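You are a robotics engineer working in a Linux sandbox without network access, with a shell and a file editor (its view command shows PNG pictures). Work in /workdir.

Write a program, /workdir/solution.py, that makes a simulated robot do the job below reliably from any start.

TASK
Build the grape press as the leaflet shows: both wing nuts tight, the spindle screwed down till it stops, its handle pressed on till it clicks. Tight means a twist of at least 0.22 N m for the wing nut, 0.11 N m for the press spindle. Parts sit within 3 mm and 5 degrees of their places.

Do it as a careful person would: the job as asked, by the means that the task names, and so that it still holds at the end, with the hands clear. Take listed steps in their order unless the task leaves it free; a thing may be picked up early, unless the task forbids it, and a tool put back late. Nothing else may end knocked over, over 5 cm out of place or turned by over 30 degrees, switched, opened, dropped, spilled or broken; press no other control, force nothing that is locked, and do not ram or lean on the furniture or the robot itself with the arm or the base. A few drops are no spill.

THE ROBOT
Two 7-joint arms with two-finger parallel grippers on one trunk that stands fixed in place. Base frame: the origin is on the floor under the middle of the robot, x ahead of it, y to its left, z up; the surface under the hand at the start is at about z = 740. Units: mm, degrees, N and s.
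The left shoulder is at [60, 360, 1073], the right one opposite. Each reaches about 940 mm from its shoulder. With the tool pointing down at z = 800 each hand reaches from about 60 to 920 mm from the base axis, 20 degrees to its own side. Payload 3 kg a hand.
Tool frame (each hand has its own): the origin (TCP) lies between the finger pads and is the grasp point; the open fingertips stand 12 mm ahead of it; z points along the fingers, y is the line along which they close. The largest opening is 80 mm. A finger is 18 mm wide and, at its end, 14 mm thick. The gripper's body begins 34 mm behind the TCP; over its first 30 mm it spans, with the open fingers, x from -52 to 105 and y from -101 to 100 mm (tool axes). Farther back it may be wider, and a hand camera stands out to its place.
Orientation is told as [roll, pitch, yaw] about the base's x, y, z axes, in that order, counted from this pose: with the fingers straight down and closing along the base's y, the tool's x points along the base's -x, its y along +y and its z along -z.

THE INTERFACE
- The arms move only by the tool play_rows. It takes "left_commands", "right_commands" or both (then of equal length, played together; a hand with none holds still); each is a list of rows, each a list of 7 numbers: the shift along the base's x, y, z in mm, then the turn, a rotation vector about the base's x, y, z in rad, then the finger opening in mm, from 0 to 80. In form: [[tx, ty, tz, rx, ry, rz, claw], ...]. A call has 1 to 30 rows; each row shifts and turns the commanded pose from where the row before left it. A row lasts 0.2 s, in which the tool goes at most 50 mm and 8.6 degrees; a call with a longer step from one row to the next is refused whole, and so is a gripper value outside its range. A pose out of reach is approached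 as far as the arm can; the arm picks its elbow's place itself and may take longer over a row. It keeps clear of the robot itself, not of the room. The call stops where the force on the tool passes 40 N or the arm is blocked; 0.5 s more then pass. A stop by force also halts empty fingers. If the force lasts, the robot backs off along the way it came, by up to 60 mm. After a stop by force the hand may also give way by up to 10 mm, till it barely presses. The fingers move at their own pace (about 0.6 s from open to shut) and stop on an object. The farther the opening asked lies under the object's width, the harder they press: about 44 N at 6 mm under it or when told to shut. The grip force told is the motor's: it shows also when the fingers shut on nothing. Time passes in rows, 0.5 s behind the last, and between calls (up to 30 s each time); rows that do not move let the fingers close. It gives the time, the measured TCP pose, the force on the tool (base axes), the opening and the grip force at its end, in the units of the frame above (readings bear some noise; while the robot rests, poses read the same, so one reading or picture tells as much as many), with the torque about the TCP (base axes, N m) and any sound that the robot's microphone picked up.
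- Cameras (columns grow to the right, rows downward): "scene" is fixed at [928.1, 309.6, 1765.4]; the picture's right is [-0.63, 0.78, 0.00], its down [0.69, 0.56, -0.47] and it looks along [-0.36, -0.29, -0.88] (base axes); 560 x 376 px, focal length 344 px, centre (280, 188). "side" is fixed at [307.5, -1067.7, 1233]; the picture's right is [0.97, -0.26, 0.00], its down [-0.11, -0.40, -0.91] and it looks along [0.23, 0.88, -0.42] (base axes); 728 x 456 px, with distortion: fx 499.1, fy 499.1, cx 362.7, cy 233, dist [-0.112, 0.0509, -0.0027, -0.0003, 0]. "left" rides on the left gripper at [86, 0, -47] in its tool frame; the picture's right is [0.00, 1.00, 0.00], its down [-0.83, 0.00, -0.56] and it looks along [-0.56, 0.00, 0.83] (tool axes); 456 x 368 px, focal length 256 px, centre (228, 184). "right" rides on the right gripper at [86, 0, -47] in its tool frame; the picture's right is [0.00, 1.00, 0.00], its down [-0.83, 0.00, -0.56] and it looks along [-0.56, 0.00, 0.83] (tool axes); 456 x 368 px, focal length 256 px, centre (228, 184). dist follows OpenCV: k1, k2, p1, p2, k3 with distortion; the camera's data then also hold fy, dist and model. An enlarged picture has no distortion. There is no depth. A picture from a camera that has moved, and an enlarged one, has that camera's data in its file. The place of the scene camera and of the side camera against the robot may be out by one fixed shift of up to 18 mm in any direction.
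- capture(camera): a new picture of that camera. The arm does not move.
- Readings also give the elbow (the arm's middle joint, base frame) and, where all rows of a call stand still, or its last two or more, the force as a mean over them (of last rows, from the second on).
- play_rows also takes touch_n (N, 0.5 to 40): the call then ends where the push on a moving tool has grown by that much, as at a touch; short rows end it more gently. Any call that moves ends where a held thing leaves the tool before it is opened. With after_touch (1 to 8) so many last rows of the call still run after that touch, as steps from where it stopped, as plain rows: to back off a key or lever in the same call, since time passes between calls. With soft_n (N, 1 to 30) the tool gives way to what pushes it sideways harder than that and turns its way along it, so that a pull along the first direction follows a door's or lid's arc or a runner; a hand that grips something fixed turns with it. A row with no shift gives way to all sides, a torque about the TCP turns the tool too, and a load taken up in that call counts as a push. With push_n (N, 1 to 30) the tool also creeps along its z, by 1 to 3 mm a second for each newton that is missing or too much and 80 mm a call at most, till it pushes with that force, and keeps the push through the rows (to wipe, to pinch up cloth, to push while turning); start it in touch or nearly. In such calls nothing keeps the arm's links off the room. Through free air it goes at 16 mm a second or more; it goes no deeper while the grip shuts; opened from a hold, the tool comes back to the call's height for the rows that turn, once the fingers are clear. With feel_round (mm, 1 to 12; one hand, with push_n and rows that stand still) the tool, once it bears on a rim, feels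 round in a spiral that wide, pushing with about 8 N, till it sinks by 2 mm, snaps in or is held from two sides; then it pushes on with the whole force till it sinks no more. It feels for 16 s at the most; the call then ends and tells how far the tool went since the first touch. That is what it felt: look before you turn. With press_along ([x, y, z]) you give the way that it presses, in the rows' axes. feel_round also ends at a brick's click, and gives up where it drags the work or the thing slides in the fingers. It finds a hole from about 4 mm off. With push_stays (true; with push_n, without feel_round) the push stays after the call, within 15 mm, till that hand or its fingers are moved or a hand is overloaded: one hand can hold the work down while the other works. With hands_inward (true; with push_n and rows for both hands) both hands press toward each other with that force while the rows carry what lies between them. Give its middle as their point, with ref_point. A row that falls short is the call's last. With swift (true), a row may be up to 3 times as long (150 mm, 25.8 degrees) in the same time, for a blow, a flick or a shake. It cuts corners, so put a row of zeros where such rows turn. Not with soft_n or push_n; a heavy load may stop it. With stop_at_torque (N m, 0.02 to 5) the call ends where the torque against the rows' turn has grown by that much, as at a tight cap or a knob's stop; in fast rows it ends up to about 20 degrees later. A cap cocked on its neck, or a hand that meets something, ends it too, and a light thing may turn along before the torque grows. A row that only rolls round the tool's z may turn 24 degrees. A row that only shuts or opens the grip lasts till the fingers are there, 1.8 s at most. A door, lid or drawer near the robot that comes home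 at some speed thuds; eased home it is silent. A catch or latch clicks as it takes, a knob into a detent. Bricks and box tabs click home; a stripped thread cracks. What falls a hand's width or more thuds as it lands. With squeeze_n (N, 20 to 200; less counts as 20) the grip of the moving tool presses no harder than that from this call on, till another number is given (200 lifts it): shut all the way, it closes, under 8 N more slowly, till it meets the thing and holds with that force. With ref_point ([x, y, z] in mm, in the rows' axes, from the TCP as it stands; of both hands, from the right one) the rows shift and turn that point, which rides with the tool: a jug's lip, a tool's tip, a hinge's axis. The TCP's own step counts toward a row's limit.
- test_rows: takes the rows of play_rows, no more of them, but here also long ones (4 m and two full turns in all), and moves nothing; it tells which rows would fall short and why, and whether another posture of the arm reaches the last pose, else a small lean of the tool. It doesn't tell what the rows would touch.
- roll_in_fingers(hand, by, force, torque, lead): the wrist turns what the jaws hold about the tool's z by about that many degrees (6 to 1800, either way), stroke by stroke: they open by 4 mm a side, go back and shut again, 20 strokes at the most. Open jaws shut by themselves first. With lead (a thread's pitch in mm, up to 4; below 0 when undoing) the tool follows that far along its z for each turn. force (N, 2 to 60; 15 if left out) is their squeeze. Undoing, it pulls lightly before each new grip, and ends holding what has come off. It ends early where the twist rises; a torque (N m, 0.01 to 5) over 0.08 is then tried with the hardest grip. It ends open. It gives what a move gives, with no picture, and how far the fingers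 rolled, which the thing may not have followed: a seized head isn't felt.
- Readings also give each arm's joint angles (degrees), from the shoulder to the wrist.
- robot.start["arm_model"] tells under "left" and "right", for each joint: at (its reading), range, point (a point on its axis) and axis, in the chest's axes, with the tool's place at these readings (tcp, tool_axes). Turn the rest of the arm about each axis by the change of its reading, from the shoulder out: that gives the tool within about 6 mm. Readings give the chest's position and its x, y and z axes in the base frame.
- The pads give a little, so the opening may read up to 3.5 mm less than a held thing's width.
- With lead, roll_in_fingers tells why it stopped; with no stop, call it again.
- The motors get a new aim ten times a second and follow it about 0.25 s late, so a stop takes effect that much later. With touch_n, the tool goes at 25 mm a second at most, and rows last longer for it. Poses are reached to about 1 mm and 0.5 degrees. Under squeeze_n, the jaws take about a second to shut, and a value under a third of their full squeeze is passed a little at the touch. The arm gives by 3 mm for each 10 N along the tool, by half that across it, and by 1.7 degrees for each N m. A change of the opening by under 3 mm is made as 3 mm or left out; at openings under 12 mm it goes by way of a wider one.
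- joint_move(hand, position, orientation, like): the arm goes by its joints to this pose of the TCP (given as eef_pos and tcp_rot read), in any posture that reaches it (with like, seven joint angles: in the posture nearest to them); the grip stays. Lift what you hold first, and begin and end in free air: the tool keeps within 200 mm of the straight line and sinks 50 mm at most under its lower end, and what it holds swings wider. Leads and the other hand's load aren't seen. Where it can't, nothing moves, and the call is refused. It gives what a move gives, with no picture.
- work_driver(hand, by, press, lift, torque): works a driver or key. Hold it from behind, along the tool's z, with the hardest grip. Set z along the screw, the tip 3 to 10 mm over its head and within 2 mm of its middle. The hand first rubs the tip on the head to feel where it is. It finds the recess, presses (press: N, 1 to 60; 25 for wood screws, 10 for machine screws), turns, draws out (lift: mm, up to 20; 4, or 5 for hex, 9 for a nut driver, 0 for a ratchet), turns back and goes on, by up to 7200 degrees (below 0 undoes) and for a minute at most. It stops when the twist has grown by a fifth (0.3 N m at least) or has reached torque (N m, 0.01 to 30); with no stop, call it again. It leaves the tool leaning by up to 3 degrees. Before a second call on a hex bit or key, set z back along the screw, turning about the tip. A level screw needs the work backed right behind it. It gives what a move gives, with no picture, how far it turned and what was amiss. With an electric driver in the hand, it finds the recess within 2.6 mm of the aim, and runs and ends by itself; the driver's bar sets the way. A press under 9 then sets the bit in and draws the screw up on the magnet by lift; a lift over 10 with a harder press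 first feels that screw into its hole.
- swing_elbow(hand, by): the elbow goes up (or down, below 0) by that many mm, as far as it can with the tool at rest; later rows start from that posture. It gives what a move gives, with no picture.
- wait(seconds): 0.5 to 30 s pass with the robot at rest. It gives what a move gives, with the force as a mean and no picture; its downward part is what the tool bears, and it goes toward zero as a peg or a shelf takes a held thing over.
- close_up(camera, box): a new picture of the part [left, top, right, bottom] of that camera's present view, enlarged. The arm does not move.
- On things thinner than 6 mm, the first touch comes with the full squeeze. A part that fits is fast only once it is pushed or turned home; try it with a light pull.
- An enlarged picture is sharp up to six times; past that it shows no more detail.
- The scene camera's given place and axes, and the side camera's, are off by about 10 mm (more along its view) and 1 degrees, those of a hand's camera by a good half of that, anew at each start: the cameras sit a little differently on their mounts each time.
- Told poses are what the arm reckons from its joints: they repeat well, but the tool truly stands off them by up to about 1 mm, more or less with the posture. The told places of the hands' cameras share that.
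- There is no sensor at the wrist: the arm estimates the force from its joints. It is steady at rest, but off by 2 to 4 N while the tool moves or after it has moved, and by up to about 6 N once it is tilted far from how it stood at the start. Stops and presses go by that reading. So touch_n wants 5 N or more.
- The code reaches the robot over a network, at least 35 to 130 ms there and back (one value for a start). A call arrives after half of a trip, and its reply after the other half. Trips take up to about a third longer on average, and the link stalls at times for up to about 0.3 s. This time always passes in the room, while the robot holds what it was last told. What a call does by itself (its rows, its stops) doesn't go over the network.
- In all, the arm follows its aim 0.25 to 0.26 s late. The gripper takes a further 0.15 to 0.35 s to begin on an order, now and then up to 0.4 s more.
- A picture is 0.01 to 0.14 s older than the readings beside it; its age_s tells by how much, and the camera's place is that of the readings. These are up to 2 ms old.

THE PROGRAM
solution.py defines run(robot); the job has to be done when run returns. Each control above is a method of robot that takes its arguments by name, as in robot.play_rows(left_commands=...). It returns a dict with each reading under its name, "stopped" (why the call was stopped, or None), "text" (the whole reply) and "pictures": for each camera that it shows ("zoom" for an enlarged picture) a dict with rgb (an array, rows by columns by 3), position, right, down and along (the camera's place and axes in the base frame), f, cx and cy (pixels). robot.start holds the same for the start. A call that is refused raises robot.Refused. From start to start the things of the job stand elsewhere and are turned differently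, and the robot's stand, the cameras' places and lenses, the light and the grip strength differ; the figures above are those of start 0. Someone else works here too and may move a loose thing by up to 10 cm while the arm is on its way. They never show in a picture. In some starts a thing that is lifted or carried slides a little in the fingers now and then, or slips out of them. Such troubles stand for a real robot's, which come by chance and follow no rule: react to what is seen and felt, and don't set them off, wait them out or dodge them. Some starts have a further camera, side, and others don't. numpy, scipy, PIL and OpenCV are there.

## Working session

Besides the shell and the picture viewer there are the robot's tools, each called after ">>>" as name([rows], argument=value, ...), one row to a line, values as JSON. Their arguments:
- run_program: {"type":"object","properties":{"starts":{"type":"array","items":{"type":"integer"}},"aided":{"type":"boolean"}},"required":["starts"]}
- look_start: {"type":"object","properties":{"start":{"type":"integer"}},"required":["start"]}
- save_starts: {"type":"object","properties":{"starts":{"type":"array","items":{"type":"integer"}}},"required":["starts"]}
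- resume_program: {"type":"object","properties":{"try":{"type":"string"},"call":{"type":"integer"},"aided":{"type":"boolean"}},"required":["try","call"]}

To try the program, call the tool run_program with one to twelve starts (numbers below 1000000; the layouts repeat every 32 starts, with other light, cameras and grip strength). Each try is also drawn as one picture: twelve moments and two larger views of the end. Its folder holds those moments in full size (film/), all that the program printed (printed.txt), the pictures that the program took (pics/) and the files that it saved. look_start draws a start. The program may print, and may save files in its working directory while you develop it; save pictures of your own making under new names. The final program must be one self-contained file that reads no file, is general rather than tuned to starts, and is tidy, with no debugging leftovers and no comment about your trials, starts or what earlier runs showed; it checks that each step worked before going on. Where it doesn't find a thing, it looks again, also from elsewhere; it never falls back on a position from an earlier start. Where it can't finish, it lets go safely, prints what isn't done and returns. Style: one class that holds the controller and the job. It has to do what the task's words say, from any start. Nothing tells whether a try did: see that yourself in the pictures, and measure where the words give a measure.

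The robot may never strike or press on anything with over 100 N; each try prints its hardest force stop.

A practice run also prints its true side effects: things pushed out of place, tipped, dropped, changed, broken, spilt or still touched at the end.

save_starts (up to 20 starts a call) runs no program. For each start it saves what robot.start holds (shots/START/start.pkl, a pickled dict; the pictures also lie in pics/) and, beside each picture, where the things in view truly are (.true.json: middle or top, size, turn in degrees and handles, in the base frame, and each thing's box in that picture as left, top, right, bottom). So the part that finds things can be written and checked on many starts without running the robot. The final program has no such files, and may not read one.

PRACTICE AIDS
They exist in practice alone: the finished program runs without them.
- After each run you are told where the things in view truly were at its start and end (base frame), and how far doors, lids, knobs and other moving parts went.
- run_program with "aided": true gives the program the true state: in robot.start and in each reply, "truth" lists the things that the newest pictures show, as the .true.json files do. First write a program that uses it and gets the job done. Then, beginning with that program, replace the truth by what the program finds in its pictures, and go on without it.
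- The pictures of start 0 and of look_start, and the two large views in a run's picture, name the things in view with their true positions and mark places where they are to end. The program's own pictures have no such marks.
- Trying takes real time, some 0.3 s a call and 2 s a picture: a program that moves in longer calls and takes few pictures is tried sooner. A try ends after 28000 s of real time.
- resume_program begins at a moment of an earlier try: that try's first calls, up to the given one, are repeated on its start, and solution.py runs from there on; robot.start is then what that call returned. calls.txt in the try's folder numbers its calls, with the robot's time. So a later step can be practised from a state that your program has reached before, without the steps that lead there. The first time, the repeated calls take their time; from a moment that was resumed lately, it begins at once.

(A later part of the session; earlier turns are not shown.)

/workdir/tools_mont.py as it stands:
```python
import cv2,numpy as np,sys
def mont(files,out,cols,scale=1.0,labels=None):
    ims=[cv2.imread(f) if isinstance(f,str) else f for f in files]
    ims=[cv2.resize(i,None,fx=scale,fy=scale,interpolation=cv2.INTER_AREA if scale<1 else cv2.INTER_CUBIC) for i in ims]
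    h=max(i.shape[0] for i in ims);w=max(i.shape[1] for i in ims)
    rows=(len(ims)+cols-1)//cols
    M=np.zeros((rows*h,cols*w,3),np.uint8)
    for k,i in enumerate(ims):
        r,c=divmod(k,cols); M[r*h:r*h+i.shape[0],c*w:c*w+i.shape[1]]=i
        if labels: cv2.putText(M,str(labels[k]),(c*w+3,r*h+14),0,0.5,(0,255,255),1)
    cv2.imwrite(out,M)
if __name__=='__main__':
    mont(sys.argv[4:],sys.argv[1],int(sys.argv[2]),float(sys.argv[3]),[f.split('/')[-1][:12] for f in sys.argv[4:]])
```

```bash
cd /workdir; python3 -c "
import json,glob,pickle
keys=set()
for i in range(32):
    T={}
    for f in sorted(glob.glob(f'shots/{i}/pics/*.true.json')):
        for t in json.load(open(f))['things']:
            T[(t['name'],tuple(t['centre']))]=t; keys|=set(t)
    s=pickle.load(open(f'shots/{i}/start.pkl','rb'))
    print('==',i,len(T),list(s['pictures']),[round(p['f']) for p in s['pictures'].values()],s['left_eef_pos'],s['right_eef_pos'],s['chest position'])
    print('   ','; '.join(f\"{t['name'].split()[-1]} {int(t['centre'][0])},{int(t['centre'][1])},{int(t['centre'][2])} y{int(t['yaw'])}\"+(f\" T{t['tilt']}\" if t['tilt'] else '') for k,t in sorted(T.items())))
print(keys)
"
```

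```text
== 0 16 ['scene', 'right', 'left', 'side'] [344, 256, 256, 499] [512.2, 105.5, 1090.8] [597.7, -307.7, 1080.2] [-0.1, 0.1, 1073.1]
    hoop 824,-228,748 y42; crossbeam 448,-314,752 y-82; stave 422,19,787 y-101; stave 449,110,787 y80; stave 480,23,787 y68; stave 494,317,787 y36; stave 571,333,787 y1; stave 698,87,787 y23; stave 728,267,787 y-107; stave 773,99,787 y-43; spindle 492,-366,760 y-56 T104; sleeve 656,-245,758 y-83; sleeve 779,-16,758 y-32; nut 476,-146,750 y-31; nut 602,-250,750 y140; ram 747,177,781 y-173
== 1 16 ['scene', 'right', 'left', 'side'] [516, 256, 256, 435] [527.9, 343.2, 1082.9] [583.2, -166.2, 1084.6] [-0.1, -0.0, 1073.1]
    hoop 759,3,748 y-162; crossbeam 357,-155,752 y-86; stave 364,143,787 y-106; stave 373,464,787 y-115; stave 411,205,787 y154; stave 482,227,791 y103 T46; stave 511,544,787 y-3; stave 568,508,787 y146; stave 659,420,787 y120; stave 660,223,787 y-171; spindle 485,-338,751 y130 T84; sleeve 578,-59,758 y116; sleeve 776,-311,758 y-172; nut 368,-1,750 y-14; nut 394,52,750 y-150; ram 673,293,781 y-4
== 2 16 ['scene', 'right', 'left', 'side'] [516, 256, 256, 554] [586.2, 281.2, 1071.0] [534.1, -126.5, 1149.8] [-0.0, 0.1, 1073.1]
    hoop 706,-120,748 y-7; crossbeam 536,-238,752 y-82; stave 442,33,787 y135; stave 443,167,787 y-79; stave 478,420,787 y74; stave 488,507,787 y-32; stave 489,293,755 y80 T90; stave 776,64,787 y26; stave 776,419,787 y85; stave 799,270,787 y-7; spindle 773,-30,751 y-103 T84; sleeve 574,-41,758 y-163; sleeve 834,-93,758 y27; nut 508,211,750 y126; nut 803,-250,750 y-81; ram 717,287,781 y93
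== 3 16 ['scene', 'right', 'left', 'side'] [329, 256, 256, 494] [547.5, 311.0, 1087.2] [526.9, -255.7, 1123.6] [0.1, -0.1, 1073.0]
    hoop 728,-179,748 y-12; crossbeam 539,-158,752 y-93; stave 491,132,787 y-141; stave 551,126,787 y25; stave 610,265,799 y142; stave 613,432,799 y-164; stave 623,494,787 y28; stave 712,234,787 y-24; stave 726,417,787 y30; stave 806,240,787 y117; spindle 759,-351,761 y-84 T70; sleeve 486,-172,758 y-114; sleeve 817,77,758 y-3; nut 582,-385,750 y-96; nut 621,-325,750 y-41; ram 490,332,781 y3
== 4 16 ['scene', 'right', 'left', 'side'] [516, 256, 256, 469] [583.5, 327.4, 1149.4] [653.1, -245.1, 1140.8] [0.1, -0.2, 1073.0]
    hoop 762,-159,748 y-101; crossbeam 522,-266,752 y-114; stave 430,48,787 y-172; stave 448,218,787 y-48; stave 458,270,787 y6; stave 472,468,787 y-143; stave 513,156,787 y103; stave 532,504,787 y-102; stave 652,266,787 y155; stave 798,279,787 y-119; spindle 740,34,751 y9 T84; sleeve 446,-84,758 y-68; sleeve 796,-28,758 y101; nut 476,82,750 y-116; nut 636,-132,750 y52; ram 763,144,781 y121
== 5 16 ['scene', 'right', 'left', 'side'] [388, 256, 256, 554] [610.3, 202.4, 1126.5] [434.1, -290.6, 1101.6] [-0.2, 0.1, 1072.9]
    hoop 689,-271,748 y30; crossbeam 512,-320,752 y-90; stave 488,277,787 y-154; stave 501,167,787 y2; stave 507,132,787 y25; stave 540,351,787 y-87; stave 598,2,787 y-111; stave 647,380,787 y-97; stave 712,231,787 y51; stave 851,193,787 y19; spindle 605,-322,751 y-63 T84; sleeve 511,-156,758 y-172; sleeve 936,-366,758 y-170; nut 538,-67,750 y31; nut 881,-121,750 y-57; ram 798,281,781 y-105
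== 6 16 ['scene', 'right', 'left', 'side'] [471, 256, 256, 554] [508.1, 256.1, 1080.3] [510.3, -204.1, 1068.4] [0.0, -0.1, 1073.1]
    hoop 644,-110,748 y-14; crossbeam 262,-270,752 y-90; stave 220,180,787 y4; stave 243,-77,787 y114; stave 282,334,787 y77; stave 426,153,787 y-129; stave 450,331,787 y-14; stave 473,201,787 y139; stave 484,404,787 y149; stave 538,151,787 y-43; spindle 561,-195,758 y24 T100; sleeve 402,-392,758 y138; sleeve 605,-324,758 y-61; nut 212,-225,750 y-103; nut 416,-208,750 y77; ram 332,-32,781 y64
== 7 16 ['scene', 'right', 'left', 'side'] [429, 256, 256, 447] [561.6, 332.8, 1150.2] [544.1, -162.4, 1065.2] [0.1, 0.0, 1073.1]
    hoop 674,-89,748 y117; crossbeam 410,-168,752 y-101; stave 341,171,787 y-69; stave 352,316,787 y-85; stave 361,91,787 y12; stave 413,530,787 y-28; stave 581,504,787 y-31; stave 615,340,787 y154; stave 617,431,787 y121; stave 686,163,747 y-86 T90; spindle 682,-359,751 y-150 T84; sleeve 396,17,758 y-176; sleeve 507,234,758 y-67; nut 347,-7,750 y-50; nut 501,-93,750 y124; ram 680,246,781 y-4
== 8 16 ['scene', 'right', 'left', 'side'] [498, 256, 256, 554] [563.6, 182.4, 1084.9] [593.1, -321.2, 1110.8] [-0.0, 0.2, 1073.0]
    hoop 754,-164,748 y168; crossbeam 355,-313,752 y80; stave 343,185,787 y1; stave 369,330,787 y-158; stave 370,-36,787 y166; stave 415,33,787 y72; stave 435,-54,787 y-158; stave 505,36,787 y38; stave 612,206,787 y-170; stave 642,249,787 y-22; spindle 681,-476,751 y-28 T84; sleeve 441,-150,758 y0; sleeve 466,-499,758 y139; nut 337,-121,750 y79; nut 568,-566,750 y-81; ram 643,99,781 y175
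== 9 16 ['scene', 'right', 'left', 'side'] [516, 256, 256, 424] [576.3, 280.2, 1139.1] [570.0, -184.6, 1062.8] [-0.1, -0.1, 1072.9]
    hoop 813,-247,748 y-34; crossbeam 455,-306,752 y78; stave 430,281,787 y45; stave 454,333,787 y36; stave 493,52,787 y-18; stave 586,424,787 y-163; stave 670,405,787 y97; stave 734,129,787 y12; stave 756,318,787 y144; stave 795,-40,787 y-16; spindle 716,-168,751 y-15 T84; sleeve 612,-270,758 y128; sleeve 745,21,758 y-77; nut 498,-53,750 y-30; nut 629,-177,750 y74; ram 722,215,781 y109
== 10 16 ['scene', 'right', 'left', 'side'] [391, 256, 256, 553] [474.6, 206.3, 1145.0] [658.8, -194.1, 1069.3] [-0.0, 0.1, 1073.2]
    hoop 549,-222,748 y-5; crossbeam 431,28,752 y91; stave 340,187,747 y-83 T90; stave 462,257,799 y46; stave 468,441,787 y154; stave 513,158,787 y-21; stave 552,308,787 y48; stave 621,51,787 y-157; stave 683,-53,787 y67; stave 720,210,787 y-34; spindle 343,-251,751 y114 T84; sleeve 369,5,758 y159; sleeve 701,-413,758 y39; nut 349,-60,750 y-94; nut 358,111,750 y-81; ram 612,193,781 y126
== 11 16 ['scene', 'right', 'left', 'side'] [428, 256, 256, 554] [468.6, 267.0, 1121.9] [558.4, -159.1, 1064.3] [0.1, -0.0, 1073.0]
    hoop 568,-190,748 y-3; crossbeam 326,-169,752 y-98; stave 403,185,787 y-61; stave 444,478,787 y27; stave 517,219,787 y81; stave 527,342,747 y-91 T90; stave 538,431,747 y105 T90; stave 582,271,787 y155; stave 600,213,787 y-179; stave 601,155,787 y-124; spindle 620,-95,751 y-126 T84; sleeve 360,-350,758 y54; sleeve 459,-81,758 y31; nut 332,88,750 y15; nut 443,-318,750 y-6; ram 633,2,781 y-24
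== 12 16 ['scene', 'right', 'left', 'side'] [406, 256, 256, 530] [535.2, 118.8, 1104.4] [553.0, -415.8, 1150.5] [0.0, 0.1, 1073.1]
    hoop 747,-326,748 y15; crossbeam 382,-381,752 y-91; stave 406,162,787 y107; stave 430,104,787 y140; stave 464,248,787 y169; stave 483,-210,787 y-7; stave 487,290,787 y162; stave 532,-4,787 y3; stave 695,42,747 y93 T90; stave 763,89,787 y-138; spindle 732,-398,758 y-92 T99; sleeve 694,-497,758 y78; sleeve 733,-616,758 y57; nut 452,-507,750 y-177; nut 525,-343,750 y94; ram 470,-105,781 y104
== 13 16 ['scene', 'right', 'left', 'side'] [378, 256, 256, 499] [556.8, 229.4, 1064.4] [658.2, -210.6, 1131.3] [-0.1, -0.1, 1072.9]
    hoop 698,-259,748 y7; crossbeam 413,-236,752 y107; stave 382,157,787 y-26; stave 383,287,787 y171; stave 436,61,787 y-166; stave 504,67,787 y22; stave 551,259,787 y41; stave 557,191,787 y-41; stave 565,331,787 y-50; stave 624,179,787 y3; spindle 776,-184,751 y-3 T84; sleeve 363,-92,758 y91; sleeve 555,-570,758 y-175; nut 383,-472,750 y-147; nut 604,-396,750 y-71; ram 670,-91,781 y-63
== 14 16 ['scene', 'right', 'left', 'side'] [516, 256, 256, 496] [509.4, 282.5, 1152.5] [499.4, -165.6, 1092.1] [0.1, 0.1, 1073.1]
    hoop 739,-162,748 y-36; crossbeam 438,-319,752 y-93; stave 364,177,787 y-85; stave 399,427,787 y-58; stave 502,368,799 y28; stave 548,499,787 y37; stave 616,375,752 y-61 T84; stave 676,40,787 y87; stave 677,257,787 y-115; stave 723,136,787 y132; spindle 603,-405,751 y-124 T84; sleeve 459,144,758 y-35; sleeve 688,-352,758 y-131; nut 504,-227,750 y-158; nut 562,-94,750 y-89; ram 683,405,781 y53
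== 15 16 ['scene', 'right', 'left', 'side'] [434, 256, 256, 473] [543.1, 152.6, 1071.2] [583.8, -332.7, 1122.2] [-0.1, 0.0, 1072.9]
    hoop 736,-301,748 y38; crossbeam 410,-210,752 y88; stave 306,-40,787 y93; stave 326,83,787 y87; stave 427,40,787 y137; stave 567,328,787 y102; stave 576,197,787 y-159; stave 655,42,787 y95; stave 679,-45,787 y109; stave 700,117,787 y151; spindle 802,-276,759 y110 T72; sleeve 343,-125,758 y-89; sleeve 360,-404,758 y-162; nut 337,-255,750 y-166; nut 436,-524,750 y-45; ram 609,118,781 y-93
== 16 16 ['scene', 'right', 'left', 'side'] [448, 256, 256, 486] [590.9, 263.1, 1112.6] [611.1, -213.4, 1140.3] [-0.1, 0.1, 1073.1]
    hoop 857,-144,748 y-8; crossbeam 446,-286,752 y-95; stave 421,197,787 y1; stave 454,10,787 y143; stave 522,-22,787 y79; stave 595,146,787 y98; stave 596,427,787 y-59; stave 664,241,787 y126; stave 682,373,787 y2; stave 743,90,787 y-10; spindle 731,-461,751 y-167 T84; sleeve 517,44,758 y120; sleeve 700,-168,758 y61; nut 524,-163,750 y-8; nut 633,-228,750 y-143; ram 762,307,781 y76
== 17 16 ['scene', 'right', 'left', 'side'] [457, 256, 256, 512] [525.4, 302.8, 1167.4] [502.6, -157.5, 1099.7] [0.1, 0.0, 1073.0]
    hoop 602,-56,748 y73; crossbeam 258,-139,752 y-85; stave 224,232,787 y-91; stave 263,435,747 y-88 T90; stave 278,308,787 y61; stave 290,124,787 y99; stave 298,175,787 y-173; stave 309,44,787 y13; stave 503,326,787 y-81; stave 503,401,787 y102; spindle 403,-425,751 y-79 T84; sleeve 423,-129,758 y44; sleeve 470,-65,758 y139; nut 360,-48,750 y88; nut 427,-192,750 y172; ram 562,105,781 y104
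== 18 16 ['scene', 'right', 'left', 'side'] [480, 256, 256, 554] [566.4, 190.3, 1089.1] [448.1, -328.2, 1162.3] [0.1, -0.1, 1073.1]
    hoop 695,-318,748 y15; crossbeam 359,-368,752 y-87; stave 315,4,787 y5; stave 325,64,787 y-74; stave 338,136,787 y-114; stave 433,217,799 y-170; stave 438,351,787 y-43; stave 645,97,787 y-173; stave 654,223,787 y-12; stave 656,18,787 y151; spindle 655,-301,759 y7 T102; sleeve 485,-320,758 y43; sleeve 492,-399,758 y32; nut 384,-193,750 y122; nut 411,-125,750 y-119; ram 663,-61,781 y75
== 19 16 ['scene', 'right', 'left', 'side'] [468, 256, 256, 554] [578.1, 391.2, 1125.7] [668.3, -139.9, 1080.7] [-0.1, -0.0, 1073.0]
    hoop 721,-107,748 y-122; crossbeam 350,-326,752 y79; stave 261,276,787 y-117; stave 359,199,787 y127; stave 380,-36,787 y133; stave 495,272,787 y99; stave 555,209,787 y120; stave 582,381,787 y-112; stave 590,55,787 y-83; stave 658,215,787 y45; spindle 673,-121,761 y65 T106; sleeve 275,-95,758 y-143; sleeve 316,114,758 y51; nut 306,-7,750 y-91; nut 312,-166,750 y95; ram 579,295,781 y-84
== 20 16 ['scene', 'right', 'left', 'side'] [516, 256, 256, 554] [562.1, 199.0, 1070.9] [465.3, -242.7, 1167.1] [-0.1, 0.2, 1073.1]
    hoop 794,-234,748 y-94; crossbeam 434,-250,752 y-92; stave 472,406,787 y11; stave 504,17,787 y-67; stave 519,119,787 y29; stave 701,367,787 y149; stave 726,150,787 y140; stave 740,64,787 y46; stave 764,293,787 y180; stave 814,110,787 y-30; spindle 540,-426,751 y-138 T84; sleeve 671,-160,758 y38; sleeve 855,-442,758 y145; nut 501,-314,750 y-9; nut 571,-132,750 y27; ram 791,-28,781 y60
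== 21 16 ['scene', 'right', 'left', 'side'] [449, 256, 256, 554] [463.8, 317.0, 1088.9] [679.8, -109.7, 1135.9] [-0.1, 0.0, 1072.9]
    hoop 718,-115,748 y-94; crossbeam 394,-76,752 y-95; stave 398,396,787 y-120; stave 398,454,787 y138; stave 428,202,787 y-118; stave 486,196,787 y86; stave 652,461,787 y171; stave 663,505,787 y34; stave 727,463,787 y-13; stave 742,138,787 y-61; spindle 451,-84,751 y-92 T84; sleeve 378,185,758 y42; sleeve 558,9,758 y-20; nut 585,-94,750 y105; nut 755,-225,750 y-150; ram 678,346,781 y143
== 22 16 ['scene', 'right', 'left', 'side'] [398, 256, 256, 468] [517.5, 293.8, 1128.9] [495.1, -136.4, 1144.8] [0.1, 0.1, 1072.8]
    hoop 701,-124,748 y3; crossbeam 481,-222,752 y-110; stave 430,447,747 y76 T90; stave 462,329,787 y143; stave 479,525,787 y-161; stave 485,-14,787 y5; stave 491,214,787 y-131; stave 611,540,787 y39; stave 655,373,787 y80; stave 729,392,787 y-25; spindle 697,-166,760 y88 T103; sleeve 524,80,758 y140; sleeve 530,-3,758 y179; nut 452,123,750 y0; nut 856,-8,750 y102; ram 749,96,781 y68
== 23 16 ['scene', 'right', 'left', 'side'] [516, 256, 256, 533] [520.7, 414.2, 1154.6] [484.2, -34.5, 1152.8] [-0.2, -0.0, 1073.1]
    hoop 792,-84,748 y-94; crossbeam 530,-47,752 y179; stave 466,199,787 y43; stave 474,512,787 y34; stave 537,268,787 y-89; stave 622,555,787 y68; stave 641,595,787 y13; stave 657,445,787 y80; stave 693,319,787 y-93; stave 751,231,787 y87; spindle 593,-240,751 y-89 T84; sleeve 573,-117,758 y-28; sleeve 798,75,758 y165; nut 519,226,750 y9; nut 755,133,750 y-125; ram 748,419,781 y50
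== 24 16 ['scene', 'right', 'left', 'side'] [448, 256, 256, 548] [502.9, 178.3, 1153.8] [528.7, -283.9, 1156.3] [0.0, 0.0, 1072.9]
    hoop 828,-50,748 y-76; crossbeam 395,-317,752 y-109; stave 349,376,787 y101; stave 353,80,787 y-40; stave 390,35,787 y42; stave 397,109,787 y-35; stave 420,379,787 y-91; stave 562,397,787 y-170; stave 646,-45,787 y93; stave 704,102,787 y108; spindle 805,-175,751 y9 T84; sleeve 458,59,758 y64; sleeve 612,-267,758 y52; nut 500,-161,750 y-39; nut 580,136,750 y-176; ram 606,263,781 y-55
== 25 16 ['scene', 'right', 'left', 'side'] [448, 256, 256, 554] [559.6, 248.3, 1086.3] [578.2, -197.7, 1159.9] [-0.1, -0.2, 1073.0]
    hoop 650,-185,748 y-1; crossbeam 475,-349,752 y62; stave 367,222,787 y94; stave 378,163,787 y43; stave 415,324,787 y90; stave 431,191,787 y-74; stave 628,386,787 y62; stave 682,176,787 y-115; stave 685,388,787 y-3; stave 765,189,787 y-124; spindle 636,-193,751 y66 T84; sleeve 475,-39,758 y149; sleeve 496,8,758 y-10; nut 728,20,750 y22; nut 832,-44,750 y-59; ram 459,101,781 y-106
== 26 16 ['scene', 'right', 'left', 'side'] [342, 256, 256, 504] [493.7, 222.7, 1115.3] [587.4, -202.3, 1107.2] [-0.1, -0.1, 1073.2]
    hoop 726,-221,748 y30; crossbeam 424,-347,752 y-97; stave 393,212,787 y80; stave 478,58,747 y3 T90; stave 508,275,799 y85; stave 579,350,787 y-100; stave 619,114,787 y155; stave 663,213,787 y-104; stave 713,250,787 y-107; stave 744,42,787 y86; spindle 824,-199,754 y-50 T80; sleeve 364,-316,758 y-9; sleeve 470,-168,758 y63; nut 546,-486,750 y-18; nut 555,-349,750 y-75; ram 686,376,781 y94
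== 27 16 ['scene', 'right', 'left', 'side'] [462, 256, 256, 536] [506.3, 303.8, 1152.4] [678.1, -159.3, 1164.5] [0.0, -0.0, 1073.0]
    hoop 704,-123,748 y-68; crossbeam 429,-160,752 y96; stave 369,387,747 y-77 T90; stave 391,249,787 y-174; stave 417,498,787 y150; stave 488,225,787 y-86; stave 512,436,799 y69; stave 563,231,787 y179; stave 691,133,787 y-153; stave 765,330,787 y-163; spindle 769,-335,751 y-3 T84; sleeve 442,27,758 y-157; sleeve 691,58,758 y65; nut 424,177,750 y-129; nut 758,86,750 y180; ram 658,361,781 y95
== 28 16 ['scene', 'right', 'left', 'side'] [503, 256, 256, 554] [464.1, 225.8, 1119.4] [490.4, -150.7, 1100.2] [0.1, 0.0, 1073.0]
    hoop 727,-254,748 y-96; crossbeam 468,-270,752 y-94; stave 437,367,787 y-31; stave 487,344,787 y-112; stave 537,137,787 y135; stave 542,427,787 y40; stave 653,336,787 y127; stave 689,273,787 y140; stave 755,138,787 y-65; stave 821,92,787 y169; spindle 446,-72,756 y66 T96; sleeve 568,-229,758 y-124; sleeve 736,-463,758 y-126; nut 419,-70,750 y-67; nut 473,-13,750 y-157; ram 794,-72,781 y38
== 29 16 ['scene', 'right', 'left', 'side'] [516, 256, 256, 502] [455.7, 311.6, 1145.6] [677.9, -127.8, 1073.3] [0.1, -0.0, 1072.9]
    hoop 834,-27,748 y-11; crossbeam 496,-74,752 y-111; stave 429,230,787 y-143; stave 430,445,787 y-25; stave 576,577,787 y-52; stave 595,297,787 y159; stave 649,461,787 y-109; stave 733,194,787 y52; stave 754,497,787 y85; stave 801,341,787 y30; spindle 827,-162,751 y-54 T84; sleeve 538,-243,758 y-7; sleeve 589,-174,758 y46; nut 650,-29,750 y-160; nut 708,-123,750 y27; ram 701,307,781 y-1
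== 30 16 ['scene', 'right', 'left', 'side'] [516, 256, 256, 554] [637.2, 263.8, 1066.4] [482.2, -215.3, 1166.2] [-0.0, 0.1, 1073.1]
    hoop 657,-176,748 y-79; crossbeam 456,-250,752 y-88; stave 447,167,787 y-37; stave 473,4,787 y55; stave 517,30,787 y144; stave 541,211,799 y112; stave 587,434,787 y70; stave 657,164,787 y-87; stave 678,345,787 y-117; stave 751,112,787 y174; spindle 785,-254,751 y-20 T84; sleeve 492,-90,758 y84; sleeve 795,2,758 y7; nut 689,-483,750 y-14; nut 695,-295,750 y77; ram 746,209,781 y168
== 31 16 ['scene', 'right', 'left', 'side'] [434, 256, 256, 554] [563.7, 155.2, 1107.5] [561.3, -213.7, 1123.2] [-0.0, -0.0, 1073.0]
    hoop 685,-106,748 y-60; crossbeam 340,-249,752 y-89; stave 311,-34,787 y90; stave 316,153,787 y-129; stave 431,-73,787 y131; stave 457,298,787 y-2; stave 467,40,787 y150; stave 543,50,787 y74; stave 596,302,787 y-12; stave 609,235,787 y-142; spindle 689,-336,751 y-102 T84; sleeve 405,-231,758 y-177; sleeve 532,-236,758 y147; nut 406,-188,750 y15; nut 641,-253,750 y-161; ram 652,137,781 y-30
{'tilt', 'centre', 'yaw', 'name', 'foot_top_z', 'size', 'box'}
```

```bash
cd /workdir; cat > solution.py <<'E'
import numpy as np, os, time
def run(robot):
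    print(os.getcwd(), os.listdir('.'))
    print(dir(robot))
    print([ (t['name']) for t in robot.start.get('truth',[])])
    r=robot.close_up(camera='scene',box=[0,80,230,300])
    print(r.keys()); print(r['text'])
    print({k:(v if k!='rgb' else v.shape) for k,v in r['pictures']['zoom'].items()})
    for b in ([10,130,110,230],[80,90,180,190],[40,200,140,300],[100,150,200,250],[110,90,210,190]):
        r=robot.close_up(camera='scene',box=b)
    r=robot.close_up(camera='scene',box=[230,110,350,240])
    r=robot.close_up(camera='left',box=[120,200,380,368])
    print({k:(v if k!='rgb' else v.shape) for k,v in r['pictures']['zoom'].items()})
    print([ (t['name']) for t in r.get('truth',[])])
E
```

```text
(no output)
```

>>> run_program(starts=[7], aided=true)

```text
start 7: the program ran to its end; ended at 1 s after 8 calls; force stops 0; side effects: none; picture: runs/004_start7/film.png
truly, at the start (base frame, mm): oak stave middle [615.0, 340.0, 787.0], turned 154.0 degrees; oak stave middle [686.0, 163.0, 747.0], turned -86.0 degrees; oak stave middle [361.0, 91.0, 787.0], turned 12.0 degrees; oak stave middle [341.0, 171.0, 787.0], turned -69.0 degrees; oak stave middle [581.0, 504.0, 787.0], turned -31.0 degrees; oak stave middle [617.0, 431.0, 787.0], turned 121.0 degrees; oak stave middle [352.0, 316.0, 787.0], turned -85.0 degrees; oak stave middle [413.0, 530.0, 787.0], turned -28.0 degrees; wooden ram middle [680.0, 246.0, 781.0], turned -4.0 degrees; iron hoop middle [674.0, -89.0, 748.0], turned 117.0 degrees; spacer sleeve middle [507.0, 234.0, 758.0], turned -67.0 degrees; spacer sleeve middle [396.0, 17.0, 758.0], turned -176.0 degrees; oak crossbeam middle [410.0, -168.0, 752.0], turned -101.0 degrees; wing nut middle [501.0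, -93.0, 750.0], turned 124.0 degrees; wing nut middle [347.0, -7.0, 750.0], turned -50.0 degrees; press spindle middle [682.0, -359.0, 751.0], turned -150.0 degrees
truly, at the end (base frame, mm): oak stave middle [615.0, 340.0, 787.0], turned 154.0 degrees; oak stave middle [686.0, 163.0, 747.0], turned -86.0 degrees; oak stave middle [361.0, 91.0, 787.0], turned 12.0 degrees; oak stave middle [341.0, 171.0, 787.0], turned -69.0 degrees; oak stave middle [581.0, 504.0, 787.0], turned -31.0 degrees; oak stave middle [617.0, 431.0, 787.0], turned 121.0 degrees; oak stave middle [352.0, 316.0, 787.0], turned -85.0 degrees; oak stave middle [413.0, 530.0, 787.0], turned -28.0 degrees; wooden ram middle [680.0, 246.0, 781.0], turned -4.0 degrees; iron hoop middle [674.0, -89.0, 748.0], turned 117.0 degrees; spacer sleeve middle [507.0, 234.0, 758.0], turned -67.0 degrees; spacer sleeve middle [396.0, 17.0, 758.0], turned -176.0 degrees; oak crossbeam middle [410.0, -168.0, 752.0], turned -101.0 degrees; wing nut middle [501.0, -93.0, 750.0], turned 124.0 degrees; wing nut middle [347.0, -7.0, 750.0], turned -50.0 degrees; press spindle middle [682.0, -359.0, 751.0], turned -150.0 degrees
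/workdir/runs/004_start7 ['.link', 'solution.py', 'printed.txt', 'pics']
['Refused', '__class__', '__delattr__', '__dict__', '__dir__', '__doc__', '__eq__', '__firstlineno__', '__format__', '__ge__', '__getattr__', '__getattribute__', '__getstate__', '__gt__', '__hash__', '__init__', '__init_subclass__', '__le__', '__lt__', '__module__', '__ne__', '__new__', '__reduce__', '__reduce_ex__', '__repr__', '__setattr__', '__sizeof__', '__static_attributes__', '__str__', '__subclasshook__', '__weakref__', '_answer', '_n', 'start']
['oak stave', 'oak stave', 'oak stave', 'oak stave', 'oak stave', 'oak stave', 'oak stave', 'oak stave', 'wooden ram', 'iron hoop', 'spacer sleeve', 'spacer sleeve', 'oak crossbeam', 'wing nut', 'wing nut', 'press spindle']
dict_keys(['stopped', 'text', '1.71 times; it has an f, cx and cy of its own', 'truth', 'pictures'])
1.71 times; it has an f, cx and cy of its own
{'position': array([ 214.3,  904.7, 1483.1]), 'right': array([-0.926 , -0.3774,  0.    ]), 'down': array([-0.2389,  0.5862, -0.7741]), 'along': array([ 0.2922, -0.7169, -0.6331]), 'f': 734.0, 'cx': 478.5, 'cy': 184.6, 'age_s': 0.114, 'rgb': (376, 560, 3)}
{'position': array([ 476.1,  333. , 1197.5]), 'right': array([3.e-04, 1.e+00, 4.e-04]), 'down': array([ 8.276e-01, -4.000e-04,  5.614e-01]), 'along': array([ 5.614e-01,  2.000e-04, -8.276e-01]), 'f': 449.5, 'cx': 189.4, 'cy': 45.3, 'age_s': 0.104, 'rgb': (368, 456, 3)}
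['oak stave', 'oak stave', 'oak stave', 'oak stave', 'oak stave', 'oak stave', 'oak stave', 'oak stave', 'wooden ram', 'iron hoop', 'spacer sleeve', 'spacer sleeve', 'oak crossbeam', 'wing nut', 'wing nut', 'press spindle']
```

```bash
cd /workdir; ls runs/004_start7 runs/004_start7/pics; cat runs/004_start7/calls.txt; python3 tools_mont.py tmp/m.png 3 1.0 runs/004_start7/pics/*zoom*.png
```

```text
runs/004_start7:
calls.txt
film
film.png
pics
printed.txt
solution.py

runs/004_start7/pics:
000_left.json
000_left.png
000_right.json
000_right.png
000_scene.json
000_scene.png
000_side.json
000_side.png
001_zoom.json
001_zoom.png
002_zoom.json
002_zoom.png
003_zoom.json
003_zoom.png
004_zoom.json
004_zoom.png
005_zoom.json
005_zoom.png
006_zoom.json
006_zoom.png
007_zoom.json
007_zoom.png
008_zoom.json
008_zoom.png
1 0.1 s close_up
2 0.2 s close_up
3 0.3 s close_up
4 0.4 s close_up
5 0.5 s close_up
6 0.6 s close_up
7 0.7 s close_up
8 0.8 s close_up
```

View /workdir/tmp/m.png

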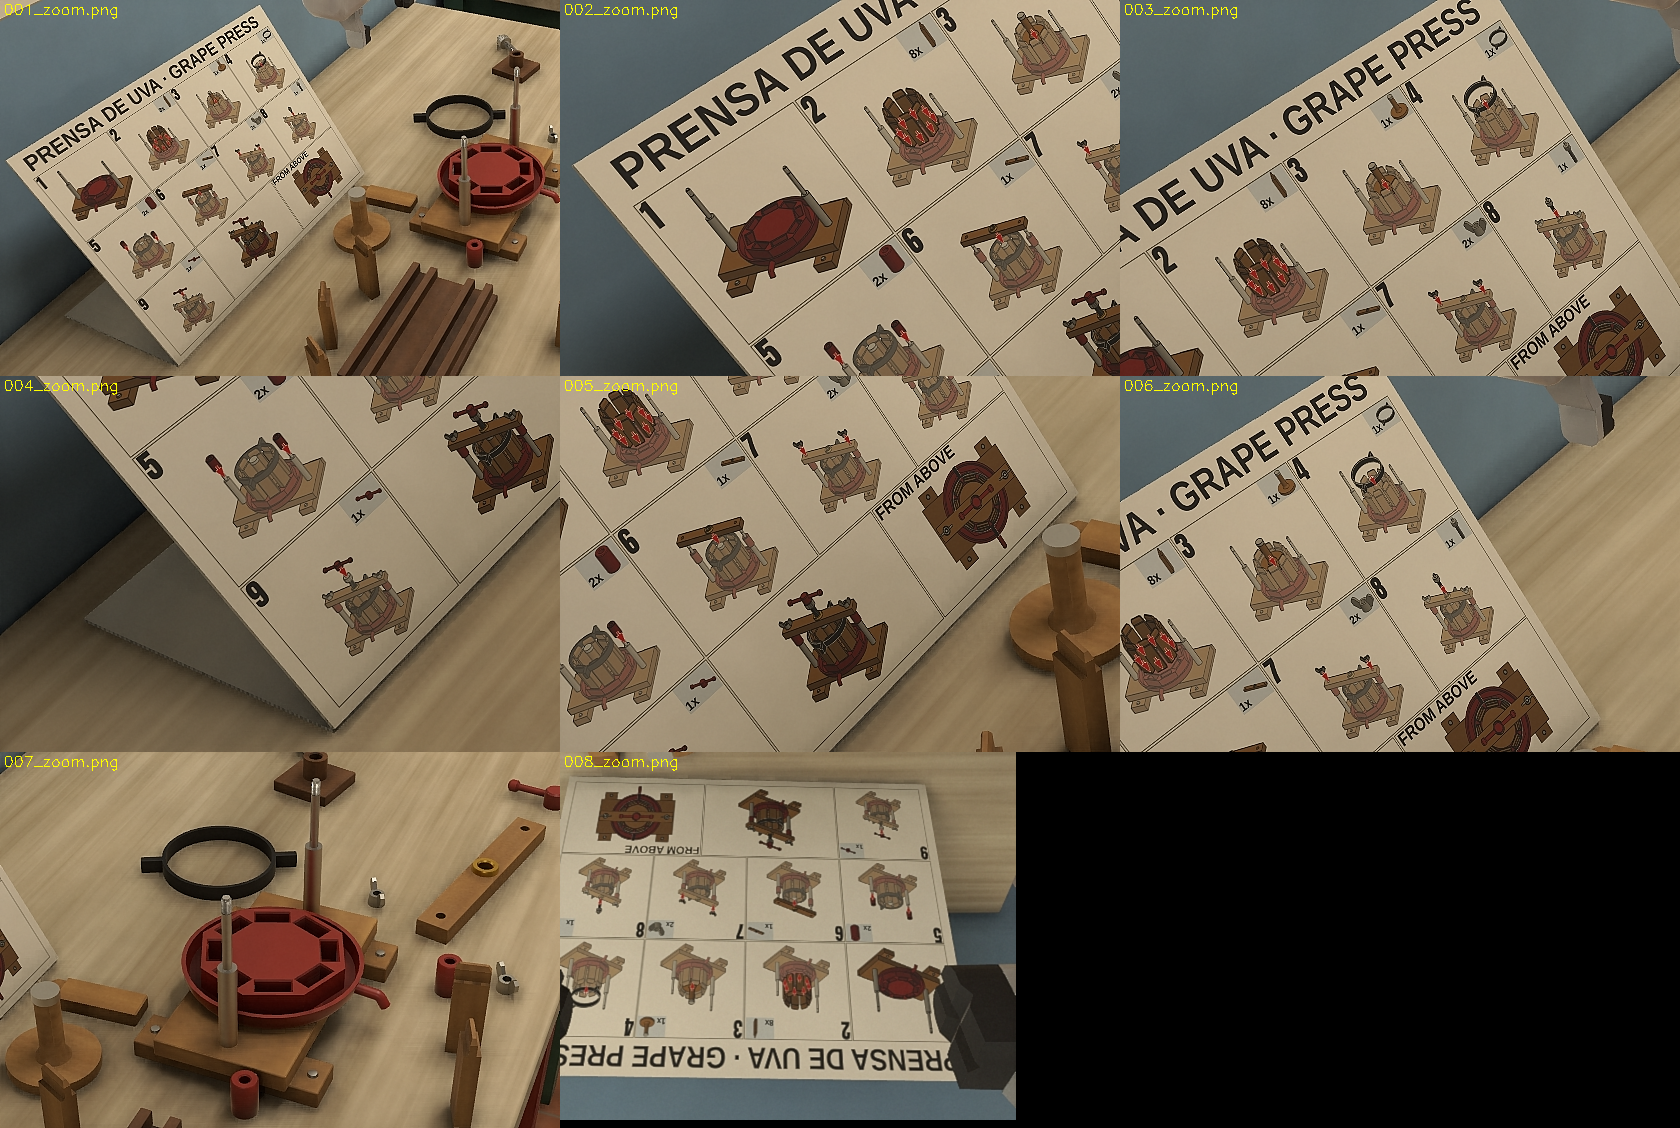

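View /workdir/runs/004_start7/film.png

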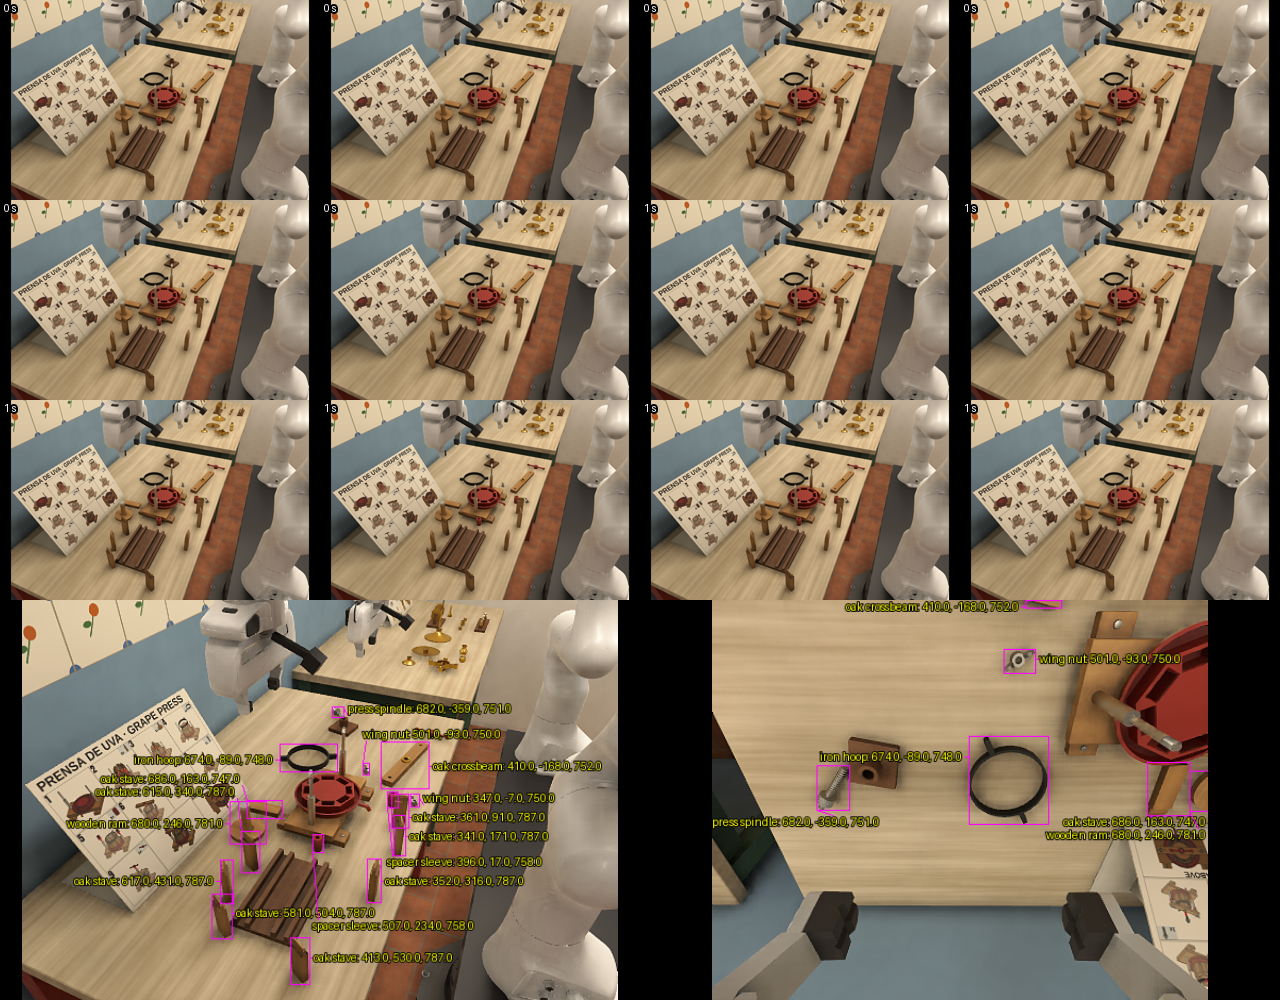

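```bash
cd /workdir; cat > lib.py <<'E'
import numpy as np, cv2, pickle
from scipy.spatial.transform import Rotation as Rot
R0=np.diag([-1.,1,-1])
def rot_of(rpy): return Rot.from_euler('xyz',rpy,degrees=True).as_matrix()@R0
def rpy_of(R): return Rot.from_matrix(R@R0.T).as_euler('xyz',degrees=True)
def down(yaw,pitch=0,roll=0): return rot_of([roll,pitch,yaw])
def proj(p,P):
    P=np.asarray(P,float)-p['position']
    z=P@p['along']
    return np.stack([p['cx']+p['f']*(P@p['right'])/z,p['cy']+p['f']*(P@p['down'])/z],-1)
def ray(p,uv):
    uv=np.asarray(uv,float)
    return np.asarray(p['along'])+((uv[...,0:1]-p['cx'])/p['f'])*np.asarray(p['right'])+((uv[...,1:2]-p['cy'])/p['f'])*np.asarray(p['down'])
def onz(p,uv,z):
    d=ray(p,uv); return p['position']+d*((z-p['position'][2])/d[...,2:3])
CAM=np.array([86.,0,-47])
class Dev:
    def __init__(s,robot):
        s.r=robot; s.st=dict(robot.start); s.open={h:80. for h in('left','right')}
    def up(s,r):
        s.st.update(r); return r
    def pose(s,h): return np.array(s.st[h+'_eef_pos'],float),rot_of(s.st[h+'_tcp_rot'])
    def go(s,h,p=None,R=None,claw=None,step=40,ang=8,hold=0,**kw):
        p0,Rc=s.pose(h)
        p=p0 if p is None else np.array(p,float); R=Rc if R is None else R
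        if claw is not None: s.open[h]=claw
        rv=Rot.from_matrix(R@Rc.T).as_rotvec()
        n=int(max(1,np.ceil(np.linalg.norm(p-p0)/step),np.ceil(np.degrees(np.linalg.norm(rv))/ang)))
        rows=[[*((p-p0)/n),*(rv/n),s.open[h]]]*n+[[0]*6+[s.open[h]]]*hold
        rows=[[float(x) for x in r] for r in rows]
        for i in range(0,len(rows),30):
            r=s.up(s.r.play_rows(**{h+'_commands':rows[i:i+30]},**kw))
            if r['stopped']: print('stopped',r['stopped']); break
        return r
    def cam_at(s,h,target,R,dist):
        a=R@np.array([-.562,0,.827])
        return s.go(h,np.array(target)-a*dist-R@CAM,R)
    def zoom(s,h,P,half):
        p=s.r.capture(camera=h)['pictures'][h] if not hasattr(s,'pic') or s.pic is None else s.pic
        u,v=proj(p,P); d=(np.array(P)-p['position'])@p['along']; w=half*p['f']/d
        return s.r.close_up(camera=h,box=[float(u-w*1.24),float(v-w),float(u+w*1.24),float(v+w)])['pictures']['zoom']
E
cat > solution.py <<'E'
import sys; sys.path.insert(0,'/workdir')
from lib import *
import time
def run(robot):
    d=Dev(robot)
    t=time.time()
    r=d.go('left',[640,300,1030],down(0,-15)); print(r['text'],r.keys(),r['pictures'].keys(),time.time()-t)
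    r=robot.capture(camera='left'); print(r['text'],time.time()-t)
    for y in range(3):
        for x in range(4):
            robot.close_up(camera='left',box=[20+x*100,60+y*95,140+x*100,160+y*95])
    print(time.time()-t)
E
```

```text
(no output)
```

>>> run_program(starts=[7])

```text
start 7: the program ran to its end; ended at 3 s after 14 calls; force stops 0; side effects: none; picture: runs/005_start7/film.png
truly, at the start (base frame, mm): oak stave middle [615.0, 340.0, 787.0], turned 154.0 degrees; oak stave middle [686.0, 163.0, 747.0], turned -86.0 degrees; oak stave middle [361.0, 91.0, 787.0], turned 12.0 degrees; oak stave middle [341.0, 171.0, 787.0], turned -69.0 degrees; oak stave middle [581.0, 504.0, 787.0], turned -31.0 degrees; oak stave middle [617.0, 431.0, 787.0], turned 121.0 degrees; oak stave middle [352.0, 316.0, 787.0], turned -85.0 degrees; oak stave middle [413.0, 530.0, 787.0], turned -28.0 degrees; wooden ram middle [680.0, 246.0, 781.0], turned -4.0 degrees; iron hoop middle [674.0, -89.0, 748.0], turned 117.0 degrees; spacer sleeve middle [507.0, 234.0, 758.0], turned -67.0 degrees; spacer sleeve middle [396.0, 17.0, 758.0], turned -176.0 degrees; oak crossbeam middle [410.0, -168.0, 752.0], turned -101.0 degrees; wing nut middle [501.0, -93.0, 750.0], turned 124.0 degrees; wing nut middle [347.0, -7.0, 750.0], turned -50.0 degrees; press spindle middle [682.0, -359.0, 751.0], turned -150.0 degrees
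truly, at the end (base frame, mm): oak stave middle [615.0, 340.0, 787.0], turned 154.0 degrees; oak stave middle [686.0, 163.0, 747.0], turned -86.0 degrees; oak stave middle [361.0, 91.0, 787.0], turned 12.0 degrees; oak stave middle [341.0, 171.0, 787.0], turned -69.0 degrees; oak stave middle [581.0, 504.0, 787.0], turned -31.0 degrees; oak stave middle [617.0, 431.0, 787.0], turned 121.0 degrees; oak stave middle [352.0, 316.0, 787.0], turned -85.0 degrees; oak stave middle [413.0, 530.0, 787.0], turned -28.0 degrees; wooden ram middle [680.0, 246.0, 781.0], turned -4.0 degrees; iron hoop middle [674.0, -89.0, 748.0], turned 117.0 degrees; spacer sleeve middle [507.0, 234.0, 758.0], turned -67.0 degrees; spacer sleeve middle [396.0, 17.0, 758.0], turned -176.0 degrees; oak crossbeam middle [410.0, -168.0, 752.0], turned -101.0 degrees; wing nut middle [501.0, -93.0, 750.0], turned 124.0 degrees; wing nut middle [347.0, -7.0, 750.0], turned -50.0 degrees; press spindle middle [682.0, -359.0, 751.0], turned -150.0 degrees
clock: 1.4
left_eef_pos: [639.8, 299.7, 1030.4]
left_tcp_rot: [-0.3, -14.7, 0.1]
left_force: [0.3, -0.5, 0.1]
left_ft_torque: [-0.22, 0.09, -0.01]
left_finger_gap: 80.0
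left_grip_force: 0.0
left_joint angles: [0.8, 2.3, 5.3, 126.7, -2.5, 36.4, 8.0]
left_elbow: [155.0, 350.9, 1385.0]
right_eef_pos: [543.9, -162.5, 1065.3]
right_tcp_rot: [0.1, 0.0, -0.1]
right_force: [-0.6, -0.8, -1.0]
right_ft_torque: [0.09, -0.12, -0.04]
right_finger_gap: 80.0
right_grip_force: 0.1
right_joint angles: [17.3, -3.8, 4.8, 124.0, 0.5, 59.8, 21.9]
right_elbow: [116.0, -335.0, 1394.0]
left joints allow a turn about the tool's z of: [210.0, -110.0]
chest position: [-0.1, -0.1, 1073.1]
chest axes: [[1.0, 0.0, 0.0001], [0.0, 1.0, 0.0001], [-0.0001, -0.0001, 1.0]] dict_keys(['stopped', 'text', 'clock', 'left_eef_pos', 'left_tcp_rot', 'left_force', 'left_ft_torque', 'left_finger_gap', 'left_grip_force', 'left_joint angles', 'left_elbow', 'right_eef_pos', 'right_tcp_rot', 'right_force', 'right_ft_torque', 'right_finger_gap', 'right_grip_force', 'right_joint angles', 'right_elbow', "left joints allow a turn about the tool's z of", 'chest position', 'chest axes', 'pictures']) dict_keys([]) 0.9192523956298828
taken 1.3647661209106445
5.150331020355225
```

```bash
cd /workdir; python3 -c "
from tools_mont import mont
import glob,cv2
f=sorted(glob.glob('runs/005_start7/pics/*zoom*.png'))
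mont([cv2.imread(x)[::-1,::-1].copy() for x in f[::-1]],'tmp/m.png',4)"
```

```text
(no output)
```

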